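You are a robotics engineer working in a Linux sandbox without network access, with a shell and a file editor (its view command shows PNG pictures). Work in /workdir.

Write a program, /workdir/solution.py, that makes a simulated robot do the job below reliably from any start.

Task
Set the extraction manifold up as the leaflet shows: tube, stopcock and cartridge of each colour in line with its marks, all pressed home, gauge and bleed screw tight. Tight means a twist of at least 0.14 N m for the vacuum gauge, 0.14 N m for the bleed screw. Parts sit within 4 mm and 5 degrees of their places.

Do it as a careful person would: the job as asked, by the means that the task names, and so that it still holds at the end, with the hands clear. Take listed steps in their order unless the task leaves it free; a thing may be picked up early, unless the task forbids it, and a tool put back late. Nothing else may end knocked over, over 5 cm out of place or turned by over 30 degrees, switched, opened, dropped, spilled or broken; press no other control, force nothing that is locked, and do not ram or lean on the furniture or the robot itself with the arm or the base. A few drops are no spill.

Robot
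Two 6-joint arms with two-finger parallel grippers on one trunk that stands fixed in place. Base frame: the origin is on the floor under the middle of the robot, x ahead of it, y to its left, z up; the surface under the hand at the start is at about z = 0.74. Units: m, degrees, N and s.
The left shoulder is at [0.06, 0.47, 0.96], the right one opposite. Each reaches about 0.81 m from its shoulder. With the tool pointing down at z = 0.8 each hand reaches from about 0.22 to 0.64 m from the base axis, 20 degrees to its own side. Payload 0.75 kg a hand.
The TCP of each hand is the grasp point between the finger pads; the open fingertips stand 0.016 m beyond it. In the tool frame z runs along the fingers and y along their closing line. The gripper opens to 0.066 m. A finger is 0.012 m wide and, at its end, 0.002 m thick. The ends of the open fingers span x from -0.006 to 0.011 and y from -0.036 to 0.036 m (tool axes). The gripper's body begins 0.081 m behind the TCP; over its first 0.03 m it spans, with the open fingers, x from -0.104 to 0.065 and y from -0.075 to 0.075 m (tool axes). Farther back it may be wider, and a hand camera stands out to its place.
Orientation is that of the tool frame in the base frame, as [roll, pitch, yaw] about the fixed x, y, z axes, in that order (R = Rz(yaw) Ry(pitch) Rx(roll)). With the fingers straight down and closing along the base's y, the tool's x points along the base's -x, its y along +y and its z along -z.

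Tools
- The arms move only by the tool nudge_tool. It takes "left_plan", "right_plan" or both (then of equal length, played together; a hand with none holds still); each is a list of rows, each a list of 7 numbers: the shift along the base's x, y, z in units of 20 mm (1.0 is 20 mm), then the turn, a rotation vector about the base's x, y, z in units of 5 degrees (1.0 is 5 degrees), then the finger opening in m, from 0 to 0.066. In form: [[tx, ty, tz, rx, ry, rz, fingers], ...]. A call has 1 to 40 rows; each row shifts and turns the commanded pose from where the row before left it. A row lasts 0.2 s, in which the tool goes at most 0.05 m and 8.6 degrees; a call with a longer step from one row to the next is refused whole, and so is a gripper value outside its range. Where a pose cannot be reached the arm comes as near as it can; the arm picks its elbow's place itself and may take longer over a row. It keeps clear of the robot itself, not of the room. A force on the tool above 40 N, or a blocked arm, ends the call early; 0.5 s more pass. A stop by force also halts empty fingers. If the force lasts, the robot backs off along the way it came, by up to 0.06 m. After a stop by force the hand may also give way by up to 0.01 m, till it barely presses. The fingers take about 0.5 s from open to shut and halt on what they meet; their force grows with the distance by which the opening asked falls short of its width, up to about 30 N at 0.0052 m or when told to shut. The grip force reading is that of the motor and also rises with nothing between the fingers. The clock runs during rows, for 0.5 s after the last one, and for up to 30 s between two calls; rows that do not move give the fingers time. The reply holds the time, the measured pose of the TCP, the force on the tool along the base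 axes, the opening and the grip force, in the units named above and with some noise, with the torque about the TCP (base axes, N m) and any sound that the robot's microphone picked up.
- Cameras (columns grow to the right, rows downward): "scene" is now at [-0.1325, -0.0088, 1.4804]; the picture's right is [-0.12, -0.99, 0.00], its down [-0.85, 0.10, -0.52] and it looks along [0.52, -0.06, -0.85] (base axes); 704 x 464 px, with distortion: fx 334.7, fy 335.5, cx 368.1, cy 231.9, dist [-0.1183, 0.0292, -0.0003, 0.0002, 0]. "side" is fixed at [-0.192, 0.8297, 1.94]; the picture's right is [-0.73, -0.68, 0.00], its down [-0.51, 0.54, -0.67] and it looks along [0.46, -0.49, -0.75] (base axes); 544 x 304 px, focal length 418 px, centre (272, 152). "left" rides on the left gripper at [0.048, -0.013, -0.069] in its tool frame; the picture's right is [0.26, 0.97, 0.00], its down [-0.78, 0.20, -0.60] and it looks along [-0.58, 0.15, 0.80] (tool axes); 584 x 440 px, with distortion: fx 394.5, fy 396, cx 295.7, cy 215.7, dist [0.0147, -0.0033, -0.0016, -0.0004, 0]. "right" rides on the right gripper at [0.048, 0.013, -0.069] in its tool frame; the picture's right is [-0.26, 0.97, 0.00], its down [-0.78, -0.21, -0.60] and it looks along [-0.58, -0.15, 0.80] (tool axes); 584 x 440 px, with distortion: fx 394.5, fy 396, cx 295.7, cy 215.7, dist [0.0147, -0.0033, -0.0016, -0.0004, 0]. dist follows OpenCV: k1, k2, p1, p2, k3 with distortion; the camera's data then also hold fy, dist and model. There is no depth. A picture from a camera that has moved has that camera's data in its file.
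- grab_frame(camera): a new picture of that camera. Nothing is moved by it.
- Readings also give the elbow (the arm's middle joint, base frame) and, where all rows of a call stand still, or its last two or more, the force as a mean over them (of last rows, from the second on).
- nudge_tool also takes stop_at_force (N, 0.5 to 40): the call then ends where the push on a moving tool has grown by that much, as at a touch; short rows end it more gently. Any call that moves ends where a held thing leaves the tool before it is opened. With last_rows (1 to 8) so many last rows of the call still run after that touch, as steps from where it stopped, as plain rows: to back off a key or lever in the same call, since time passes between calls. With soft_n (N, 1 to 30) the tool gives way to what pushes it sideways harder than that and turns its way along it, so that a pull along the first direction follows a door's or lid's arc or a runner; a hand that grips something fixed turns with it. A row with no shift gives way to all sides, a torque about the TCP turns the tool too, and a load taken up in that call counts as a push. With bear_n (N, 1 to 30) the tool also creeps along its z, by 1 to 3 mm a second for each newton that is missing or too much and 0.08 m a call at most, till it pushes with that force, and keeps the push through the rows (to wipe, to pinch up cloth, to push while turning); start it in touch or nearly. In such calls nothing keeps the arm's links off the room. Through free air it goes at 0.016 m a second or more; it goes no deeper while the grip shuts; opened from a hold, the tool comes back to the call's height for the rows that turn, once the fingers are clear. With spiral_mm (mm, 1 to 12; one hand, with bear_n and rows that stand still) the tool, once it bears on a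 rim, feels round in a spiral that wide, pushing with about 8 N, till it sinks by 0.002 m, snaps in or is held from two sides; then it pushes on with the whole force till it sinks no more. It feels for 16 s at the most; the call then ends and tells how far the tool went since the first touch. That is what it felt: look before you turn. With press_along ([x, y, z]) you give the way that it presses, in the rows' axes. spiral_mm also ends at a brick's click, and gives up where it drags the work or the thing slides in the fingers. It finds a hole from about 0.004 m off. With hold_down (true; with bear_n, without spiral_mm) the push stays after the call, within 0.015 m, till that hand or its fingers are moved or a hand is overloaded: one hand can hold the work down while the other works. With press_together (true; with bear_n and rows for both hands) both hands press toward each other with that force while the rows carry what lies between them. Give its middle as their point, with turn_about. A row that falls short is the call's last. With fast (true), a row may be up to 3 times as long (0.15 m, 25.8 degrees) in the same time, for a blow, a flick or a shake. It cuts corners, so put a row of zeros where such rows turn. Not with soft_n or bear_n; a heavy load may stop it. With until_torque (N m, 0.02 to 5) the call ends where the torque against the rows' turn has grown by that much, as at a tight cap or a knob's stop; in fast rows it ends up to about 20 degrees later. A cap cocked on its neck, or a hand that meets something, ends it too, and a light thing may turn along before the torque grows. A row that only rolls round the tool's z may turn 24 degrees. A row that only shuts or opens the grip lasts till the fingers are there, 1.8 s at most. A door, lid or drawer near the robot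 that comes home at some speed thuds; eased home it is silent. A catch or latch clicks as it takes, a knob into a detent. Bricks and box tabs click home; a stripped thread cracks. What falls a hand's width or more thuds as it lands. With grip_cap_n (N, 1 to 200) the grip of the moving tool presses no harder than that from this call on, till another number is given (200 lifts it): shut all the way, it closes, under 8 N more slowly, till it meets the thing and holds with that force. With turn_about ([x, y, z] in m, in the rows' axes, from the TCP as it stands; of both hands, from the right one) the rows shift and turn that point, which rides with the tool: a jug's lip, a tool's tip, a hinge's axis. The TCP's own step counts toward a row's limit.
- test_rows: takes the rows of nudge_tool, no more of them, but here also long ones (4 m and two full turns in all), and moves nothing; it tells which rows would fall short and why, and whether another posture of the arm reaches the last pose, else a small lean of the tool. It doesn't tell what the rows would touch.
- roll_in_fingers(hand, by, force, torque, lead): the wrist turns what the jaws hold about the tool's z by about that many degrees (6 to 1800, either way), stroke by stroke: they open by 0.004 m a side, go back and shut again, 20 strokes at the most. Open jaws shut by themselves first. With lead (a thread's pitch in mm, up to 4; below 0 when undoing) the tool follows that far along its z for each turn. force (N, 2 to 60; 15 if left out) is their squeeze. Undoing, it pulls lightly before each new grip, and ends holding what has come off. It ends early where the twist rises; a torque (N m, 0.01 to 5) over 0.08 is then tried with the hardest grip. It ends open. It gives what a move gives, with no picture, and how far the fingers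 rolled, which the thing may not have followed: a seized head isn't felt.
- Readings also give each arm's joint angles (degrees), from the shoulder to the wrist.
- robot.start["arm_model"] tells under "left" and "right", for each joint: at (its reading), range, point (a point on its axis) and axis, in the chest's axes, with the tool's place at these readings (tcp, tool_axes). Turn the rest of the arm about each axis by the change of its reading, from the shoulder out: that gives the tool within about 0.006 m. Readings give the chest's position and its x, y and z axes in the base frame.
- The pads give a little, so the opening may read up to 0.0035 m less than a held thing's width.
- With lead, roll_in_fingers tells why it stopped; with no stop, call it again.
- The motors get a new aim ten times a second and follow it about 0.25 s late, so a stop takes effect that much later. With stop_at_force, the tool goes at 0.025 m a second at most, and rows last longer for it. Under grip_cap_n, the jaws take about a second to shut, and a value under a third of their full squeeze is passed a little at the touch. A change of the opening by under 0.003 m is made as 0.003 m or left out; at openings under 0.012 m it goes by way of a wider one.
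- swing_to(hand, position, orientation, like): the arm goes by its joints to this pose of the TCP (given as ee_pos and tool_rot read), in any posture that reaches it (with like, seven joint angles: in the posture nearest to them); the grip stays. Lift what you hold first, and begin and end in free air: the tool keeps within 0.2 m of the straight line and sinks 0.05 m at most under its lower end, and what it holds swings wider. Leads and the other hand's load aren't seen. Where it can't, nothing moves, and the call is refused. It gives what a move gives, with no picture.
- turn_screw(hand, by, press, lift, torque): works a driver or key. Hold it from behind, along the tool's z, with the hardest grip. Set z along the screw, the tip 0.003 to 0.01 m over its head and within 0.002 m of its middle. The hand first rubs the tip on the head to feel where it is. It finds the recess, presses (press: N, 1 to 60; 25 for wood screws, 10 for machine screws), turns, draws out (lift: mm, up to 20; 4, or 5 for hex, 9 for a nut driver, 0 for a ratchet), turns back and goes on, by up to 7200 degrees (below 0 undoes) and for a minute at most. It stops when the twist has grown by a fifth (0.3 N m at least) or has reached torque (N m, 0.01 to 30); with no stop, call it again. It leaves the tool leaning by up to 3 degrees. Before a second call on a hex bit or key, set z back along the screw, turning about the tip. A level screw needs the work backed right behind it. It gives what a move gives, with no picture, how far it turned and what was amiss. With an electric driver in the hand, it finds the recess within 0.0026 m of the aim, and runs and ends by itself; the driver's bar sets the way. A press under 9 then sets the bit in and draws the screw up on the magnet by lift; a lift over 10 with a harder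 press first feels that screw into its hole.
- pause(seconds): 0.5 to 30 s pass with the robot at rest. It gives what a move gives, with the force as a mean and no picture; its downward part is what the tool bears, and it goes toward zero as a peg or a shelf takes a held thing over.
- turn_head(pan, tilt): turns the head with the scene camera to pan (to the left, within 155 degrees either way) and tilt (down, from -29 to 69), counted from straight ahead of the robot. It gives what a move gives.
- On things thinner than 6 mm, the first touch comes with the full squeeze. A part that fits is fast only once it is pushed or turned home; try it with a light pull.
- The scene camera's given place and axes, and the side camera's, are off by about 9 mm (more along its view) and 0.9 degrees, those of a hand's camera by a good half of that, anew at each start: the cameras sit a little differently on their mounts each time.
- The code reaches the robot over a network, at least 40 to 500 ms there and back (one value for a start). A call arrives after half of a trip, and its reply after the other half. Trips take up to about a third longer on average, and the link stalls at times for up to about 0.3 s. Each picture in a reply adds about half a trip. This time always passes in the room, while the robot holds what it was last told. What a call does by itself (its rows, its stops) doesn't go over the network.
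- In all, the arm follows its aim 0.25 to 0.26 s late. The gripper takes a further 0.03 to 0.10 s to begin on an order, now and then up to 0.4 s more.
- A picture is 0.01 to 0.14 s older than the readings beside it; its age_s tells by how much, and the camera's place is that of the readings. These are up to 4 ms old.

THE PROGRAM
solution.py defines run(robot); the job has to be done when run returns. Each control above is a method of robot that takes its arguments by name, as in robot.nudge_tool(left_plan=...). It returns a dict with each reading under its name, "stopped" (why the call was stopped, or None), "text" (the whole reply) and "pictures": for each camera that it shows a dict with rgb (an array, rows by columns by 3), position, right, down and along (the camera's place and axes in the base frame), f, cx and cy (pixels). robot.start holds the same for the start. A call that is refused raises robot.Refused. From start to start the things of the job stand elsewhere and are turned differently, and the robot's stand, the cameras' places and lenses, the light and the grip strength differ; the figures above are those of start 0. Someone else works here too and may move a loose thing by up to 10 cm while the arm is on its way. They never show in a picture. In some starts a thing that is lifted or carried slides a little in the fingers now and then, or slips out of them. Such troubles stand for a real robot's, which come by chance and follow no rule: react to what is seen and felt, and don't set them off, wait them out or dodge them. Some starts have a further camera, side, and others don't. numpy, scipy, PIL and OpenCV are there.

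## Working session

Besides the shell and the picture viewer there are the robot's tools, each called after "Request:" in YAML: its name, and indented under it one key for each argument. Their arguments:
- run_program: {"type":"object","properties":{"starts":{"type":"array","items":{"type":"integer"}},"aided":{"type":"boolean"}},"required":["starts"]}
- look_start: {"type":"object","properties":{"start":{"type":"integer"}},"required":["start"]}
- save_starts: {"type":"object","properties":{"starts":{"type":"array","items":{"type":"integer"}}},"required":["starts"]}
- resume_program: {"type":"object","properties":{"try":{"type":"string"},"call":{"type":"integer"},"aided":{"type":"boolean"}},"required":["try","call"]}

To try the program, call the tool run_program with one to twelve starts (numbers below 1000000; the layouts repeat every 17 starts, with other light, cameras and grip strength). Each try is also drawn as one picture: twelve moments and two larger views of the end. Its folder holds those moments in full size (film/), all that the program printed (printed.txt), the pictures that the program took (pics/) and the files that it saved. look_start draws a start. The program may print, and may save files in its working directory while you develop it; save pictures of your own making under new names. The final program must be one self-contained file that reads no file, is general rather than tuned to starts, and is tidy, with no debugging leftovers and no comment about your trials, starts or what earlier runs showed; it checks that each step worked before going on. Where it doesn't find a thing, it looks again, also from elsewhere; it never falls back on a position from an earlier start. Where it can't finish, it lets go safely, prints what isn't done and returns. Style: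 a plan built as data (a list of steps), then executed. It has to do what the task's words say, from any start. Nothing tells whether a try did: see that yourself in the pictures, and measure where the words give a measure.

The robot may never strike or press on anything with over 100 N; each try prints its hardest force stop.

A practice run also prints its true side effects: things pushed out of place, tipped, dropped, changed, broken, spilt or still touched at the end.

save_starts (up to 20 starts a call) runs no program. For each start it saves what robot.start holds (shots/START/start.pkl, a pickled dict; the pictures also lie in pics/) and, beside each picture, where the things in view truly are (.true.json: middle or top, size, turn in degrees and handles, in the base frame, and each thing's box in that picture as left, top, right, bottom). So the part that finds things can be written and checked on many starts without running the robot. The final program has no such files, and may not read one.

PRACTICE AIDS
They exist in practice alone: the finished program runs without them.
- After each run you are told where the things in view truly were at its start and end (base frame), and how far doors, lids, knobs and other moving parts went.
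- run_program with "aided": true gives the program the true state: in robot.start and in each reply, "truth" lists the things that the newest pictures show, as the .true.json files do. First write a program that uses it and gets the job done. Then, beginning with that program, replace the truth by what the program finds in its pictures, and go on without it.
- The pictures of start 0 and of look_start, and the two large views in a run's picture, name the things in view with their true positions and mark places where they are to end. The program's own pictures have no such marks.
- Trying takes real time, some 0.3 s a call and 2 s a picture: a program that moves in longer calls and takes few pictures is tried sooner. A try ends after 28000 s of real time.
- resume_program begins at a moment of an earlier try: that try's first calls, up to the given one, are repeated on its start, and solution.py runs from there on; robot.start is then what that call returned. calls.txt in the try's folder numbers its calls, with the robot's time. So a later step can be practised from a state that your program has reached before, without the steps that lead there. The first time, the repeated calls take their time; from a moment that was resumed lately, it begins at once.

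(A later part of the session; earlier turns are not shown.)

View /tmp/m0.png

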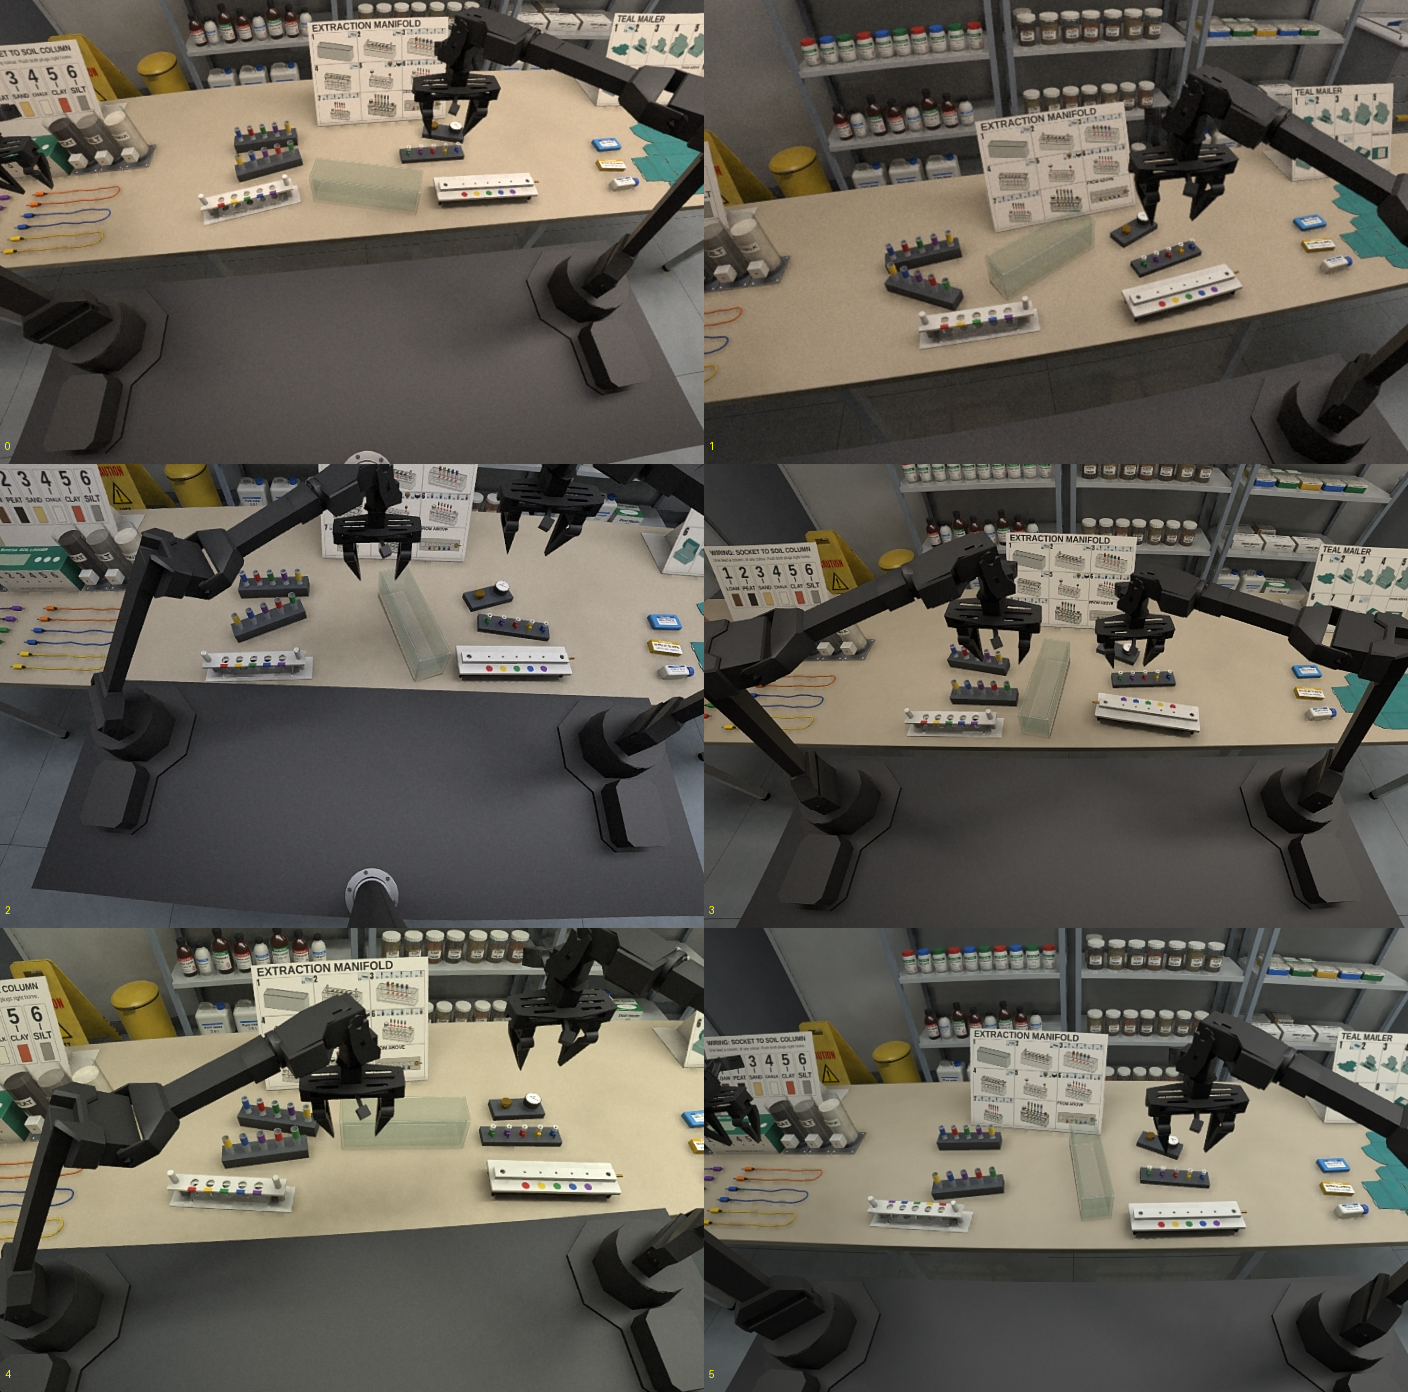

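View /tmp/m1.png

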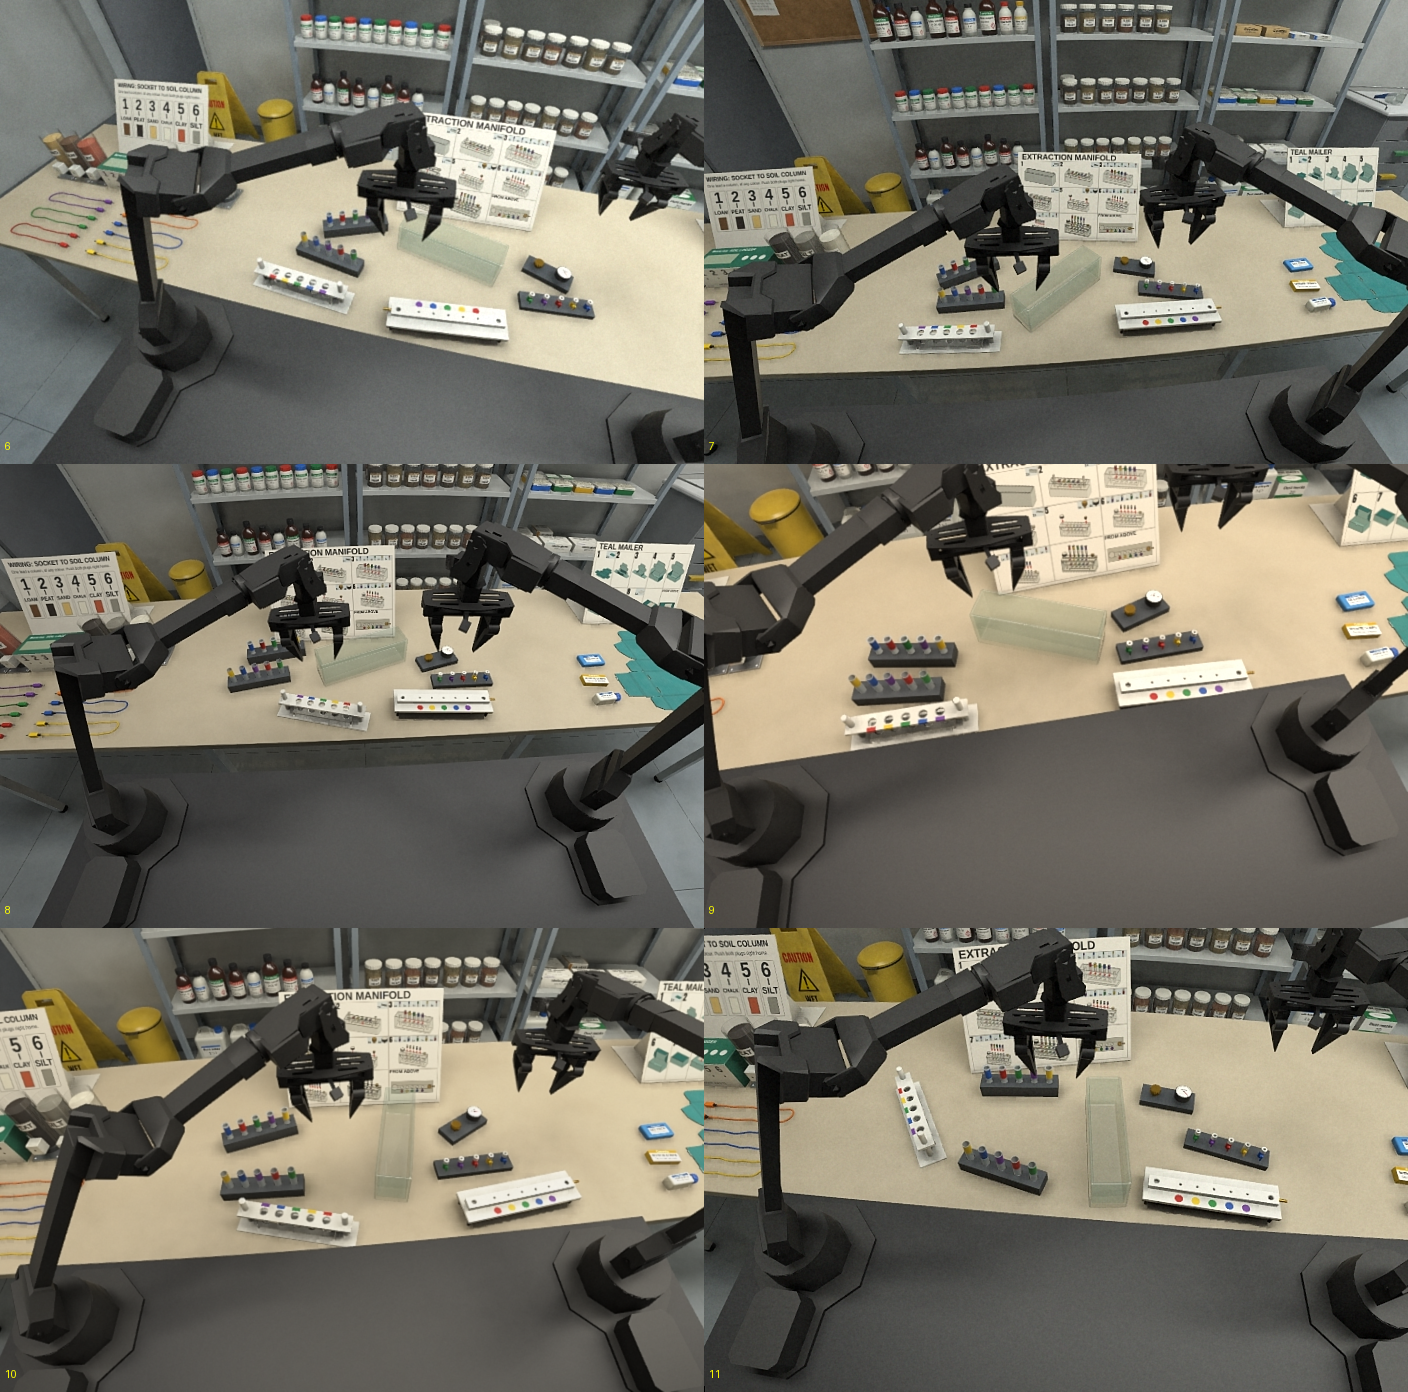

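View /tmp/m2.png

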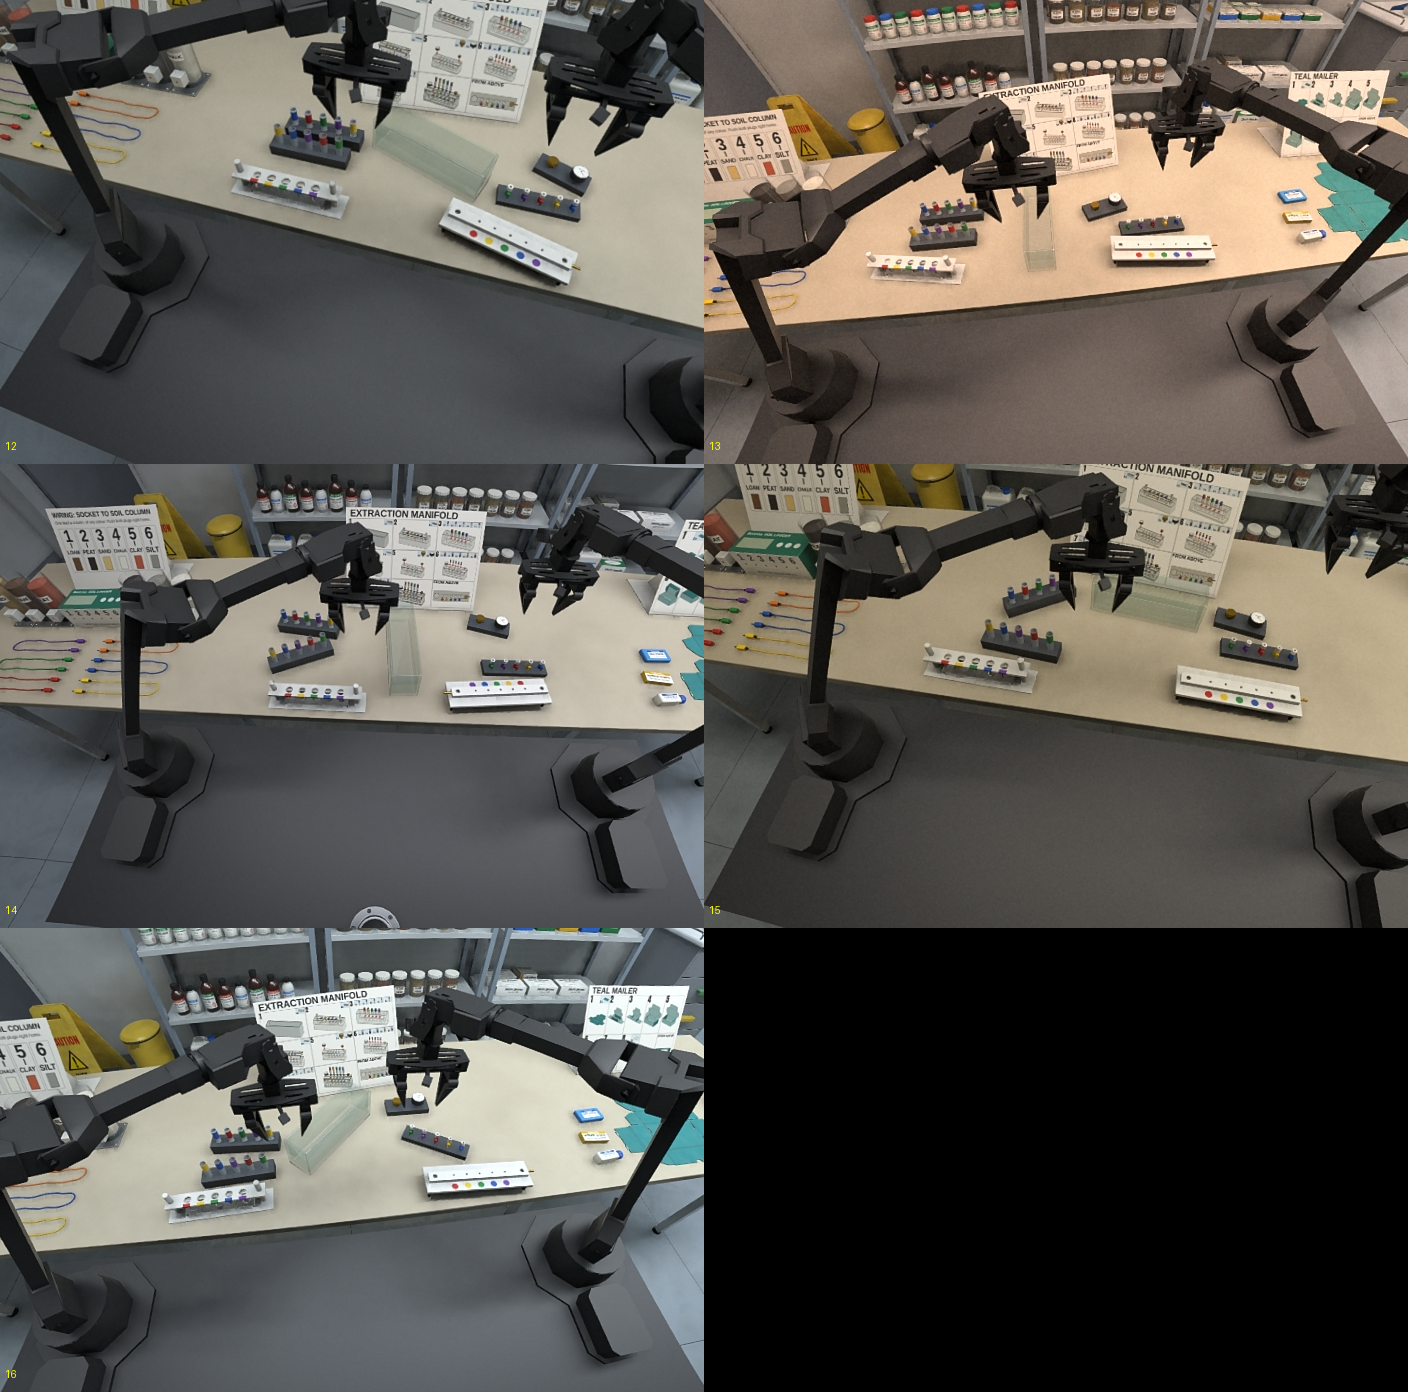

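Request:
look_start:
  start: 2

```text
clock: 0.0
left_ee_pos: [0.3539, 0.0046, 0.9858]
left_tool_rot: [179.3, -0.5, 179.9]
left_contact_force: [-0.5, 1.9, -1.2]
left_torque: [-0.04, -0.03, 0.01]
left_grip_width: 0.0659
left_finger_force: 0.0
left_joint angles: [57.7, 47.2, 0.0, 30.3, 0.1, 103.4, 57.6]
left_elbow: [0.1989, 0.2502, 1.12]
right_ee_pos: [0.3373, -0.2474, 1.0761]
right_tool_rot: [-179.6, -0.5, 180.0]
right_contact_force: [-0.1, -0.1, -0.7]
right_torque: [0.03, -0.02, -0.02]
right_grip_width: 0.0659
right_finger_force: 0.0
right_joint angles: [38.8, -0.2, 0.0, 87.2, 0.0, 93.7, 38.7]
right_elbow: [0.106, -0.433, 1.2602]
chest position: [-0.0, -0.0001, 0.9601]
chest axes: [[1.0, -0.0002, 0.0], [0.0002, 1.0, 0.0], [0.0, 0.0, 1.0]]
head pan, tilt: [1.7, 64.3]
pictures: runs/002_start2/pics/000_scene.png, runs/002_start2/pics/000_right.png, runs/002_start2/pics/000_left.png, runs/002_start2/pics/000_side.png
```

```bash
cd /workdir && python3 -c "
from PIL import Image, ImageDraw
M=Image.new('RGB',(584*3,440*3))
for i,(s,c) in enumerate([(2,'left'),(3,'right'),(4,'left'),(9,'left'),(10,'left'),(11,'left'),(14,'left'),(12,'left'),(3,'left')]):
    im=Image.open(f'shots/{s}/pics/000_{c}.png').rotate(180); ImageDraw.Draw(im).text((5,420),str(s),fill='yellow')
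    M.paste(im,((i%3)*584,(i//3)*440))
M.save(f'/tmp/m0.png')
"
```

```text
(no output)
```

View /tmp/m0.png

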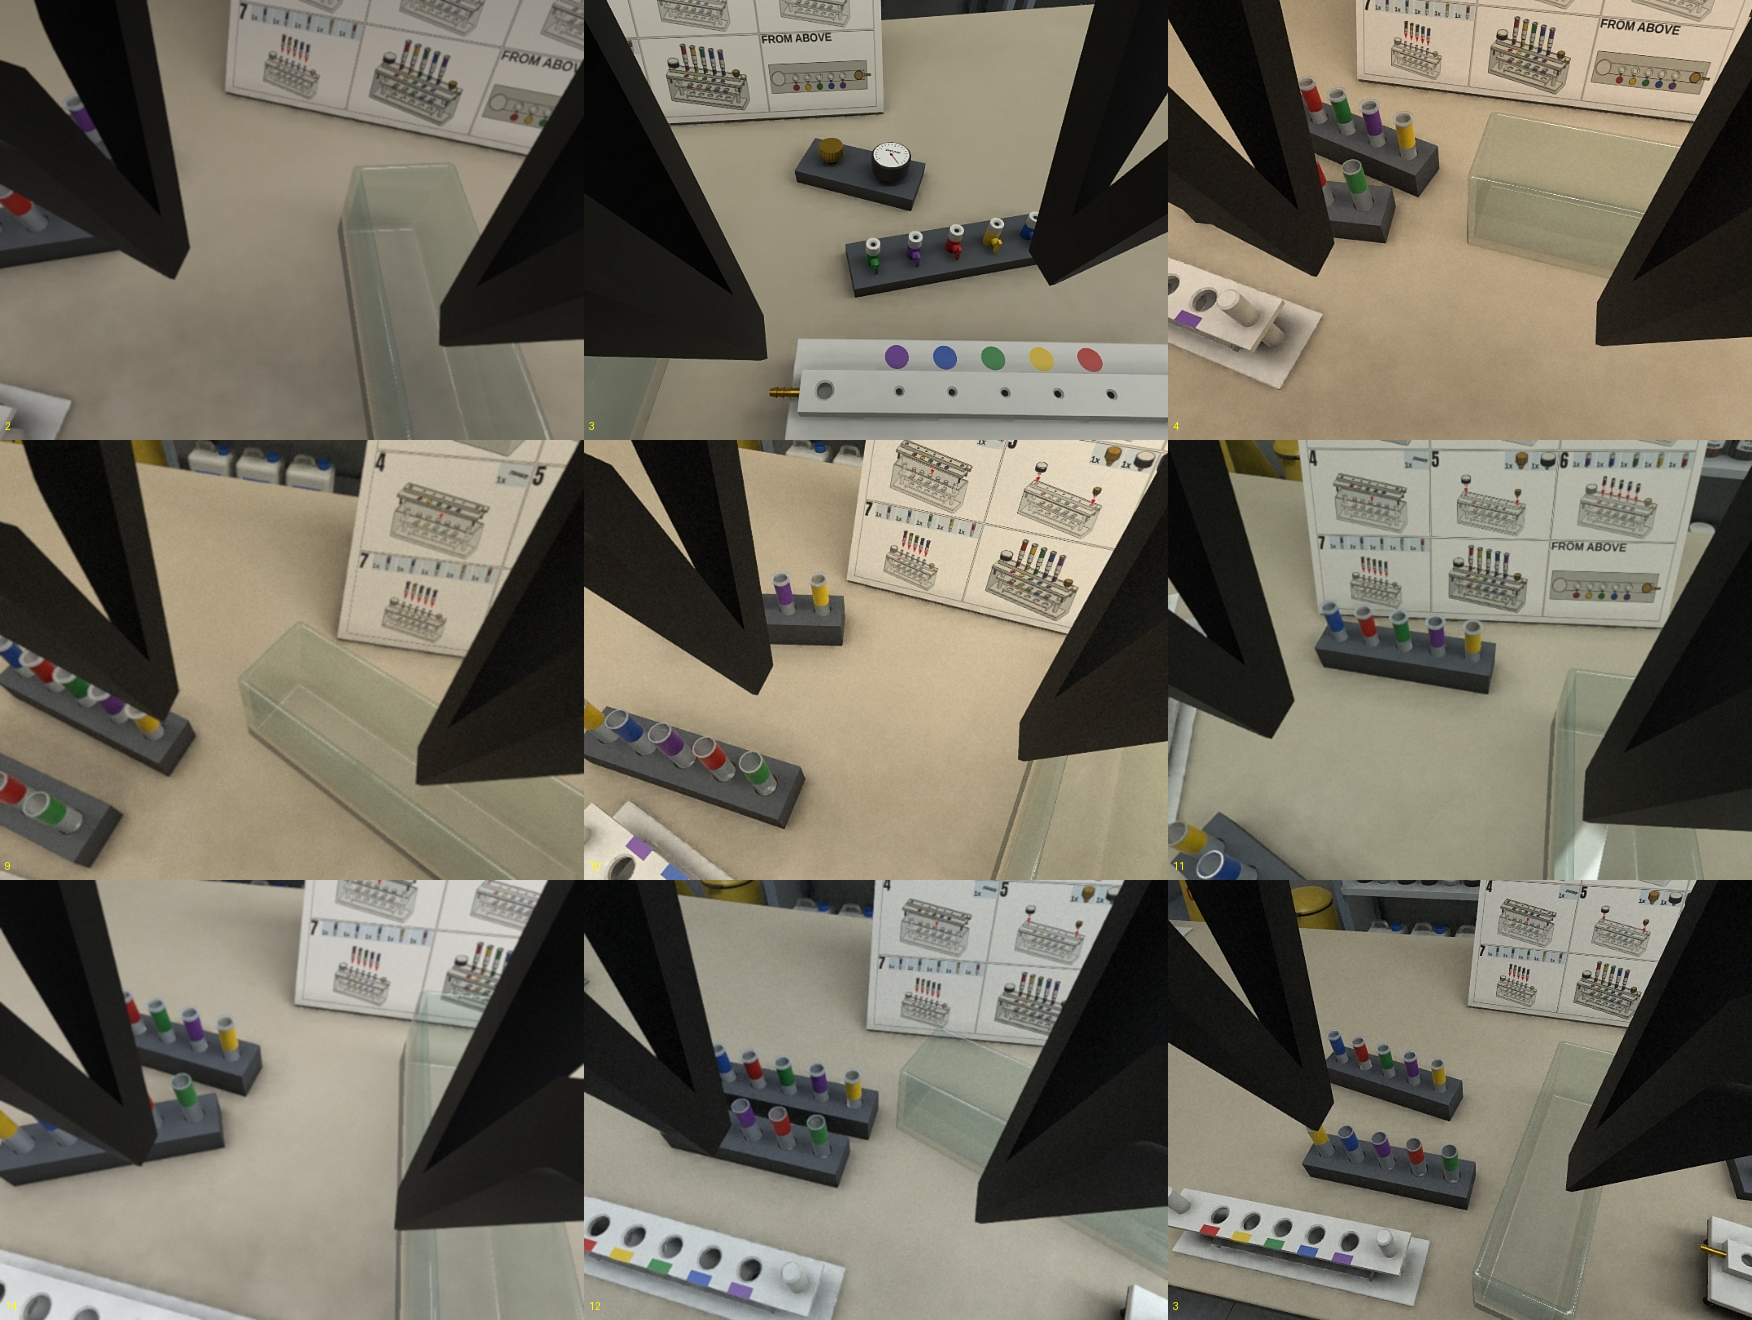

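View /workdir/runs/002_start2/pics/000_scene.png

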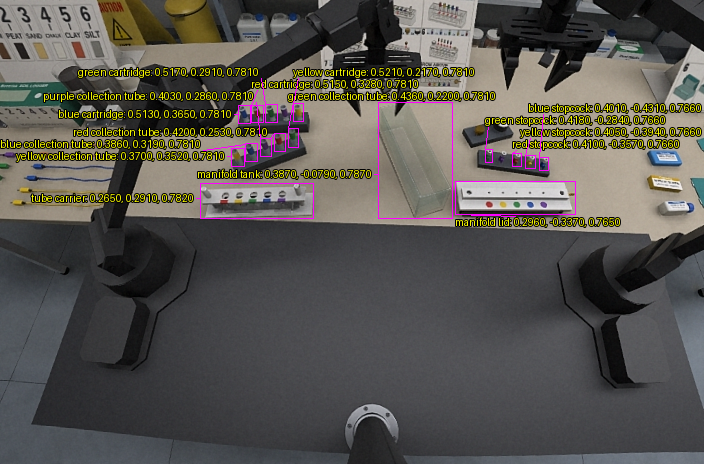

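```bash
mkdir -p /workdir/dev && cd /workdir/dev && cat > x0.py <<'EOF'
import time, pickle, numpy as np, cv2
from scipy.spatial.transform import Rotation as Rot
np.set_printoptions(precision=4, suppress=True, linewidth=200)
def rot(rpy): return Rot.from_euler('xyz', rpy, degrees=True).as_matrix()
def Rz(a): return Rot.from_euler('z', a, degrees=True).as_matrix()
def Ry(a): return Rot.from_euler('y', a, degrees=True).as_matrix()
DOWN = np.diag([-1., 1, -1])
def tool(heading, tilt=0, roll=0): return Rz(heading) @ Ry(-tilt) @ DOWN @ Rz(roll)
class X:
    def __init__(s, robot):
        s.r = robot; s.last = robot.start; s.log = []
        s.cmd = {h: (np.array(s.last[h+'_ee_pos']), rot(s.last[h+'_tool_rot'])) for h in ('left','right')}
        s.g = {h: s.last[h+'_grip_width'] for h in ('left','right')}
    def pose(s, h): return np.array(s.last[h+'_ee_pos']), rot(s.last[h+'_tool_rot'])
    def rec(s, tag, r):
        s.last = r
        s.log.append((tag, {k: v for k, v in r.items()}))
    def go(s, h, p, R=None, g=None, step=0.04, tag='', settle=1, **kw):
        p0, R0 = s.cmd[h]; p = np.array(p, float); R = R0 if R is None else R
        if g is not None: s.g[h] = g
        rv = np.degrees(Rot.from_matrix(R @ R0.T).as_rotvec()); d = p - p0
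        n = int(max(1, np.ceil(np.linalg.norm(d)/step), np.ceil(np.linalg.norm(rv)/8)))
        rows = [[*(d/n/0.02), *(rv/n/5), s.g[h]]]*n + [[0]*6+[s.g[h]]]*settle
        rows = [[float(v) for v in r] for r in rows]
        t = time.time(); r = s.r.nudge_tool(**{h+'_plan': rows}, **kw); s.rec(tag, r)
        s.cmd[h] = (p, R); pm, Rm = s.pose(h)
        print(tag, h, 'cmd', p, 'err mm', (pm-p)*1000, 'deg', np.degrees(Rot.from_matrix(Rm@R.T).as_rotvec()).round(2), 'F', r[h+'_contact_force'], 'w', r[h+'_grip_width'], r[h+'_finger_force'], 'clock', r['clock'], 'stopped', r['stopped'], list(r.get('pictures',{})), 'real %.1f' % (time.time()-t))
        return r
    def grab(s, c, tag=''):
        t = time.time(); r = s.r.grab_frame(camera=c); s.log.append((tag, {**s.last, **r})); print('grab', tag, c, list(r), 'real %.1f' % (time.time()-t)); return r
    def save(s): pickle.dump(s.log, open('log.pkl','wb'))
EOF
cat > e1.py <<'EOF'
def run(robot):
    x = X(robot)
    print(robot.start.keys())
    r = x.go('right', [0.50,-0.16,1.03], tool(20,45), tag='leaf0'); print(r['text']); print(r.keys())
    r = x.grab('right'); print(r['text'])
    r = x.go('right', [0.60,-0.10,1.0], tool(15,45), tag='leaf1'); x.grab('right')
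    r = x.go('right', [0.60,-0.10,0.92], tool(15,45), tag='leaf2'); x.grab('right')
    r = x.go('right', [0.62,-0.19,0.90], tool(5,45), tag='leaf3'); x.grab('right')
    r = x.go('right', [0.62,-0.19,1.0], tool(5,45), tag='leaf4'); x.grab('right')
    r = x.go('right', [0.40,-0.30,0.95], tool(0,0), tag='back')
    for d in [(1,0,0),(1,0,0),(1,0,0),(1,0,0),(1,0,0),(-1,0,0),(-1,0,0),(-1,0,0),(-1,0,0),(-1,0,0),(0,2,0),(0,2,0),(0,2,0),(0,-2,0),(0,-2,0),(0,-2,0),(0,0,2),(0,0,2),(0,0,2),(0,0,2),(0,0,-2),(0,0,-2),(0,0,-2),(0,0,-2),(0,0,0)]:
        x.go('right', x.cmd['right'][0]+np.array(d)*0.001, tag=str(d))
    x.save()
EOF
cat x0.py e1.py > ../solution.py
```

```text
(no output)
```

Request:
run_program:
  starts: [0]
  aided: true

```text
start 0: the program ran to its end; ended at 39 s after 36 calls; force stops 0; side effects: none; picture: runs/003_start0/film.png
truly, at the start (base frame, m): manifold tank middle [0.427, -0.066, 0.787], turned -105.0 degrees; tube carrier middle [0.434, 0.249, 0.782], turned -80.0 degrees; manifold lid middle [0.406, -0.397, 0.765], turned -91.0 degrees; red collection tube middle [0.573, 0.169, 0.781], turned -76.0 degrees; yellow collection tube middle [0.547, 0.277, 0.781], turned -76.0 degrees; green collection tube middle [0.582, 0.133, 0.781], turned -76.0 degrees; blue collection tube middle [0.556, 0.241, 0.781], turned -76.0 degrees; purple collection tube middle [0.565, 0.205, 0.781], turned -76.0 degrees; red stopcock middle [0.56, -0.278, 0.766], turned -90.0 degrees; red cartridge middle [0.666, 0.257, 0.781], turned -86.0 degrees; yellow stopcock middle [0.561, -0.315, 0.766], turned -90.0 degrees; yellow cartridge middle [0.673, 0.146, 0.781], turned -86.0 degrees; green stopcock middle [0.56, -0.204, 0.766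], turned -90.0 degrees; green cartridge middle [0.668, 0.22, 0.781], turned -86.0 degrees; blue stopcock middle [0.561, -0.352, 0.766], turned -90.0 degrees; blue cartridge middle [0.664, 0.293, 0.781], turned -86.0 degrees
truly, at the end (base frame, m): manifold tank middle [0.427, -0.066, 0.787], turned -105.0 degrees; tube carrier middle [0.434, 0.249, 0.782], turned -80.0 degrees; manifold lid middle [0.406, -0.397, 0.765], turned -91.0 degrees; red collection tube middle [0.573, 0.169, 0.781], turned -76.0 degrees; yellow collection tube middle [0.547, 0.277, 0.781], turned -76.0 degrees; green collection tube middle [0.582, 0.133, 0.781], turned -76.0 degrees; blue collection tube middle [0.556, 0.241, 0.781], turned -76.0 degrees; purple collection tube middle [0.565, 0.205, 0.781], turned -76.0 degrees; red stopcock middle [0.56, -0.278, 0.766], turned -90.0 degrees; red cartridge middle [0.666, 0.257, 0.781], turned -86.0 degrees; yellow stopcock middle [0.561, -0.315, 0.766], turned -90.0 degrees; yellow cartridge middle [0.673, 0.146, 0.781], turned -86.0 degrees; green stopcock middle [0.56, -0.204, 0.766], turned -90.0 degrees; green cartridge middle [0.668, 0.22, 0.781], turned -86.0 degrees; blue stopcock middle [0.561, -0.352, 0.766], turned -90.0 degrees; blue cartridge middle [0.664, 0.293, 0.781], turned -86.0 degrees
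pped None [] real 0.4
(-1, 0, 0) right cmd [ 0.4  -0.3   0.95] err mm [ 0.3 -1.2 -4.8] deg [-0.2  0.9 -0.1] F [7.1, 3.2, -0.3] w 0.066 0.1 clock 22.6 stopped None [] real 0.5
(0, 2, 0) right cmd [ 0.4   -0.298  0.95 ] err mm [-0.5 -2.  -4.6] deg [-0.2  0.9 -0.2] F [6.4, 2.0, -1.2] w 0.066 0.0 clock 23.7 stopped None [] real 0.7
(0, 2, 0) right cmd [ 0.4   -0.296  0.95 ] err mm [-1.5 -2.3 -4.6] deg [-0.2  0.8 -0.2] F [3.3, 1.0, -1.5] w 0.066 0.1 clock 24.8 stopped None [] real 0.4
(0, 2, 0) right cmd [ 0.4   -0.294  0.95 ] err mm [-2.2 -3.  -4.4] deg [-0.2  0.8 -0.2] F [1.5, 0.1, -2.5] w 0.066 0.1 clock 25.9 stopped None [] real 0.4
(0, -2, 0) right cmd [ 0.4   -0.296  0.95 ] err mm [-2.1 -1.  -4.2] deg [-0.2  0.8 -0.2] F [2.2, 1.9, -1.7] w 0.066 0.1 clock 27.0 stopped None [] real 0.4
(0, -2, 0) right cmd [ 0.4   -0.298  0.95 ] err mm [-1.2 -0.5 -4.1] deg [-0.2  0.8 -0.2] F [4.0, 2.3, -1.6] w 0.066 0.0 clock 28.1 stopped None [] real 0.5
(0, -2, 0) right cmd [ 0.4  -0.3   0.95] err mm [-0.8  0.2 -4.1] deg [-0.1  0.8 -0.2] F [6.6, 3.8, 0.9] w 0.066 0.0 clock 29.2 stopped None [] real 0.7
(0, 0, 2) right cmd [ 0.4   -0.3    0.952] err mm [-0.9  0.1 -6. ] deg [-0.1  0.8 -0.2] F [5.6, 2.8, -2.3] w 0.066 0.0 clock 30.2 stopped None [] real 0.4
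(0, 0, 2) right cmd [ 0.4   -0.3    0.954] err mm [-1.8 -0.7 -7.7] deg [-0.3  1.1 -0.2] F [1.0, 0.6, -4.0] w 0.066 0.0 clock 31.3 stopped None [] real 0.4
(0, 0, 2) right cmd [ 0.4   -0.3    0.956] err mm [-2.7 -1.3 -9.1] deg [-0.4  1.4 -0.2] F [0.5, 0.2, -5.6] w 0.066 0.0 clock 32.4 stopped None [] real 0.4
(0, 0, 2) right cmd [ 0.4   -0.3    0.958] err mm [-2.7 -1.5 -9.9] deg [-0.5   1.4  -0.19] F [-0.9, 0.0, -5.7] w 0.066 0.0 clock 33.5 stopped None [] real 0.4
(0, 0, -2) right cmd [ 0.4   -0.3    0.956] err mm [-2.5 -1.4 -7.5] deg [-0.4  1.4 -0.2] F [-0.3, 1.5, -4.0] w 0.066 0.1 clock 34.6 stopped None [] real 0.7
(0, 0, -2) right cmd [ 0.4   -0.3    0.954] err mm [-1.4 -0.8 -5. ] deg [-0.3  1.1 -0.2] F [4.8, 2.7, -1.3] w 0.066 0.0 clock 35.7 stopped None [] real 0.4
(0, 0, -2) right cmd [ 0.4   -0.3    0.952] err mm [-0.9 -0.6 -3. ] deg [-0.2  0.9 -0.2] F [5.0, 2.3, -0.3] w 0.066 0.0 clock 36.8 stopped None [] real 0.4
(0, 0, -2) right cmd [ 0.4  -0.3   0.95] err mm [ 0.2 -0.2 -1.4] deg [ 0.   0.6 -0.2] F [6.2, 3.8, 2.3] w 0.066 0.1 clock 37.8 stopped None [] real 0.4
(0, 0, 0) right cmd [ 0.4  -0.3   0.95] err mm [ 0.  -0.3 -1.5] deg [ 0.   0.6 -0.2] F [6.5, 3.8, 1.0] w 0.066 0.1 clock 39.0 stopped None [] real 0.4
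```

```bash
cd /workdir/runs/003_start0; ls . pics film; head -c 9000 printed.txt; head -20 calls.txt
```

```text
.:
calls.txt
film
film.png
log.pkl
pics
printed.txt
solution.py

film:
00_0s.png
01_6s.png
02_6s.png
03_12s.png
04_17s.png
05_23s.png
06_23s.png
07_28s.png
08_34s.png
09_39s.png
10_39s.png
11_39s.png

pics:
000_left.json
000_left.png
000_right.json
000_right.png
000_scene.json
000_scene.png
000_side.json
000_side.png
002_right.json
002_right.png
004_right.json
004_right.png
007_right.json
007_right.png
009_right.json
009_right.png
011_right.json
011_right.png
dict_keys(['stopped', 'text', 'clock', 'left_ee_pos', 'left_tool_rot', 'left_contact_force', 'left_torque', 'left_grip_width', 'left_finger_force', 'left_joint angles', 'left_elbow', 'right_ee_pos', 'right_tool_rot', 'right_contact_force', 'right_torque', 'right_grip_width', 'right_finger_force', 'right_joint angles', 'right_elbow', 'chest position', 'chest axes', 'head pan, tilt', 'truth', 'pictures', 'arm_model'])
leaf0 right cmd [ 0.5  -0.16  1.03] err mm [-0.8  1.4  6.2] deg [0.8  0.08 0.58] F [1.2, 1.9, 4.7] w 0.066 0.2 clock 2.2 stopped None [] real 0.9
clock: 2.2
left_ee_pos: [0.3653, 0.6634, 0.9733]
left_tool_rot: [-179.0, -1.8, 180.0]
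left_contact_force: [1.8, 0.0, 0.0]
left_torque: [0.06, 0.07, 0.0]
left_grip_width: 0.066
left_finger_force: 0.0
left_joint angles: [-32.3, 4.0, 0.0, 102.0, -0.1, 76.2, -32.3]
left_elbow: [0.1278, 0.5131, 1.255]
right_ee_pos: [0.4992, -0.1586, 1.0362]
right_tool_rot: [178.9, 45.2, -160.2]
right_contact_force: [1.2, 1.9, 4.7]
right_torque: [-0.12, 0.23, -0.15]
right_grip_width: 0.066
right_finger_force: 0.2
right_joint angles: [40.2, 9.9, 0.0, 93.3, -23.3, 35.6, 34.0]
right_elbow: [0.144, -0.3991, 1.2448]
right joints allow a turn about the tool's z of: [140.0, -210.0]
chest position: [0.0001, 0.0, 0.9601]
chest axes: [[1.0, 0.0, 0.0], [0.0, 1.0, 0.0], [0.0, 0.0, 1.0]]
head pan, tilt: [-6.7, 58.5]
dict_keys(['stopped', 'text', 'clock', 'left_ee_pos', 'left_tool_rot', 'left_contact_force', 'left_torque', 'left_grip_width', 'left_finger_force', 'left_joint angles', 'left_elbow', 'right_ee_pos', 'right_tool_rot', 'right_contact_force', 'right_torque', 'right_grip_width', 'right_finger_force', 'right_joint angles', 'right_elbow', "right joints allow a turn about the tool's z of", 'chest position', 'chest axes', 'head pan, tilt', 'truth', 'pictures'])
grab  right ['stopped', 'text', 'taken', 'truth', 'pictures'] real 0.7
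taken
leaf1 right cmd [ 0.6 -0.1  1. ] err mm [-1.  -0.2 -2.8] deg [-0.04  0.4   0.77] F [-12.9, -9.5, -2.2] w 0.066 0.1 clock 4.2 stopped None [] real 0.7
grab  right ['stopped', 'text', 'taken', 'truth', 'pictures'] real 0.5
leaf2 right cmd [ 0.6  -0.1   0.92] err mm [-0.9 -0.6  1.4] deg [0.44 0.01 0.42] F [1.3, 0.8, 4.6] w 0.066 0.0 clock 5.8 stopped None [] real 0.6
grab  right ['stopped', 'text', 'taken', 'truth', 'pictures'] real 0.7
leaf3 right cmd [ 0.62 -0.19  0.9 ] err mm [ -2.5   0.3 -23.9] deg [-1.11  1.7   0.5 ] F [11.6, 7.5, -2.6] w 0.066 0.1 clock 7.5 stopped None [] real 0.6
grab  right ['stopped', 'text', 'taken', 'truth', 'pictures'] real 0.6
leaf4 right cmd [ 0.62 -0.19  1.  ] err mm [ -1.4   0.1 -29.8] deg [-1.22  1.99  0.63] F [-1.4, -1.0, -5.3] w 0.066 0.1 clock 9.2 stopped None [] real 0.6
grab  right ['stopped', 'text', 'taken', 'truth', 'pictures'] real 0.5
back right cmd [ 0.4  -0.3   0.95] err mm [ 0.7  1.  -6.3] deg [-0.2  0.5 -0.1] F [6.7, 4.6, -2.6] w 0.066 0.0 clock 11.8 stopped None [] real 1.0
(1, 0, 0) right cmd [ 0.401 -0.3    0.95 ] err mm [-1.   0.9 -6.2] deg [-0.2  0.7 -0.1] F [3.9, 3.5, -3.1] w 0.066 0.2 clock 12.9 stopped None [] real 0.7
(1, 0, 0) right cmd [ 0.402 -0.3    0.95 ] err mm [-2.  -0.1 -6.4] deg [-0.2  0.7 -0.1] F [2.4, 1.4, -2.8] w 0.066 0.0 clock 14.0 stopped None [] real 0.4
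(1, 0, 0) right cmd [ 0.403 -0.3    0.95 ] err mm [-2.7 -0.7 -5.8] deg [-0.2  0.8 -0.1] F [-0.1, 0.1, -3.9] w 0.066 0.0 clock 15.1 stopped None [] real 0.4
(1, 0, 0) right cmd [ 0.404 -0.3    0.95 ] err mm [-3.1 -0.7 -4.8] deg [-0.2  0.7 -0.1] F [-3.5, -0.5, -4.1] w 0.066 0.0 clock 16.2 stopped None [] real 0.4
(1, 0, 0) right cmd [ 0.405 -0.3    0.95 ] err mm [-3.6 -0.5 -3.7] deg [-0.1  0.6 -0.1] F [-5.2, -2.1, -3.8] w 0.066 0.0 clock 17.2 stopped None [] real 0.4
(-1, 0, 0) right cmd [ 0.404 -0.3    0.95 ] err mm [-2.3 -0.5 -3.4] deg [-0.1  0.6 -0.1] F [-1.2, -0.4, -2.7] w 0.066 0.2 clock 18.3 stopped None [] real 0.7
(-1, 0, 0) right cmd [ 0.403 -0.3    0.95 ] err mm [-1.2 -0.5 -3.3] deg [-0.1  0.6 -0.1] F [2.5, 1.4, -1.6] w 0.066 0.1 clock 19.4 stopped None [] real 0.4
(-1, 0, 0) right cmd [ 0.402 -0.3    0.95 ] err mm [-0.3 -0.6 -3.3] deg [-0.1  0.6 -0.1] F [6.9, 3.3, 0.7] w 0.066 0.2 clock 20.4 stopped None [] real 0.4
(-1, 0, 0) right cmd [ 0.401 -0.3    0.95 ] err mm [ 0.2 -0.7 -3.6] deg [-0.1  0.6 -0.1] F [7.7, 2.8, 0.1] w 0.066 0.0 clock 21.5 stopped None [] real 0.4
(-1, 0, 0) right cmd [ 0.4  -0.3   0.95] err mm [ 0.3 -1.2 -4.8] deg [-0.2  0.9 -0.1] F [7.1, 3.2, -0.3] w 0.066 0.1 clock 22.6 stopped None [] real 0.5
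(0, 2, 0) right cmd [ 0.4   -0.298  0.95 ] err mm [-0.5 -2.  -4.6] deg [-0.2  0.9 -0.2] F [6.4, 2.0, -1.2] w 0.066 0.0 clock 23.7 stopped None [] real 0.7
(0, 2, 0) right cmd [ 0.4   -0.296  0.95 ] err mm [-1.5 -2.3 -4.6] deg [-0.2  0.8 -0.2] F [3.3, 1.0, -1.5] w 0.066 0.1 clock 24.8 stopped None [] real 0.4
(0, 2, 0) right cmd [ 0.4   -0.294  0.95 ] err mm [-2.2 -3.  -4.4] deg [-0.2  0.8 -0.2] F [1.5, 0.1, -2.5] w 0.066 0.1 clock 25.9 stopped None [] real 0.4
(0, -2, 0) right cmd [ 0.4   -0.296  0.95 ] err mm [-2.1 -1.  -4.2] deg [-0.2  0.8 -0.2] F [2.2, 1.9, -1.7] w 0.066 0.1 clock 27.0 stopped None [] real 0.4
(0, -2, 0) right cmd [ 0.4   -0.298  0.95 ] err mm [-1.2 -0.5 -4.1] deg [-0.2  0.8 -0.2] F [4.0, 2.3, -1.6] w 0.066 0.0 clock 28.1 stopped None [] real 0.5
(0, -2, 0) right cmd [ 0.4  -0.3   0.95] err mm [-0.8  0.2 -4.1] deg [-0.1  0.8 -0.2] F [6.6, 3.8, 0.9] w 0.066 0.0 clock 29.2 stopped None [] real 0.7
(0, 0, 2) right cmd [ 0.4   -0.3    0.952] err mm [-0.9  0.1 -6. ] deg [-0.1  0.8 -0.2] F [5.6, 2.8, -2.3] w 0.066 0.0 clock 30.2 stopped None [] real 0.4
(0, 0, 2) right cmd [ 0.4   -0.3    0.954] err mm [-1.8 -0.7 -7.7] deg [-0.3  1.1 -0.2] F [1.0, 0.6, -4.0] w 0.066 0.0 clock 31.3 stopped None [] real 0.4
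(0, 0, 2) right cmd [ 0.4   -0.3    0.956] err mm [-2.7 -1.3 -9.1] deg [-0.4  1.4 -0.2] F [0.5, 0.2, -5.6] w 0.066 0.0 clock 32.4 stopped None [] real 0.4
(0, 0, 2) right cmd [ 0.4   -0.3    0.958] err mm [-2.7 -1.5 -9.9] deg [-0.5   1.4  -0.19] F [-0.9, 0.0, -5.7] w 0.066 0.0 clock 33.5 stopped None [] real 0.4
(0, 0, -2) right cmd [ 0.4   -0.3    0.956] err mm [-2.5 -1.4 -7.5] deg [-0.4  1.4 -0.2] F [-0.3, 1.5, -4.0] w 0.066 0.1 clock 34.6 stopped None [] real 0.7
(0, 0, -2) right cmd [ 0.4   -0.3    0.954] err mm [-1.4 -0.8 -5. ] deg [-0.3  1.1 -0.2] F [4.8, 2.7, -1.3] w 0.066 0.0 clock 35.7 stopped None [] real 0.4
(0, 0, -2) right cmd [ 0.4   -0.3    0.952] err mm [-0.9 -0.6 -3. ] deg [-0.2  0.9 -0.2] F [5.0, 2.3, -0.3] w 0.066 0.0 clock 36.8 stopped None [] real 0.4
(0, 0, -2) right cmd [ 0.4  -0.3   0.95] err mm [ 0.2 -0.2 -1.4] deg [ 0.   0.6 -0.2] F [6.2, 3.8, 2.3] w 0.066 0.1 clock 37.8 stopped None [] real 0.4
(0, 0, 0) right cmd [ 0.4  -0.3   0.95] err mm [ 0.  -0.3 -1.5] deg [ 0.   0.6 -0.2] F [6.5, 3.8, 1.0] w 0.066 0.1 clock 39.0 stopped None [] real 0.4
1 2.2 s nudge_tool
2 2.4 s grab_frame
3 4.2 s nudge_tool
4 4.4 s grab_frame
5 5.8 s nudge_tool
6 5.9 s grab_frame
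7 7.5 s nudge_tool
8 7.7 s grab_frame
9 9.2 s nudge_tool
10 9.4 s grab_frame
11 11.8 s nudge_tool
12 12.9 s nudge_tool
13 14.0 s nudge_tool
14 15.1 s nudge_tool
15 16.2 s nudge_tool
16 17.2 s nudge_tool
17 18.3 s nudge_tool
18 19.4 s nudge_tool
19 20.4 s nudge_tool
20 21.5 s nudge_tool
```

```bash
cd /workdir/runs/003_start0; python3 -c "
from PIL import Image
M=Image.new('RGB',(876*2,660*2))
for i,n in enumerate(['002','004','007','009']):
    M.paste(Image.open(f'pics/{n}_right.png').rotate(180).resize((876,660),Image.LANCZOS),((i%2)*876,(i//2)*660))
M.save('/tmp/a.png')"
```

```text
(no output)
```

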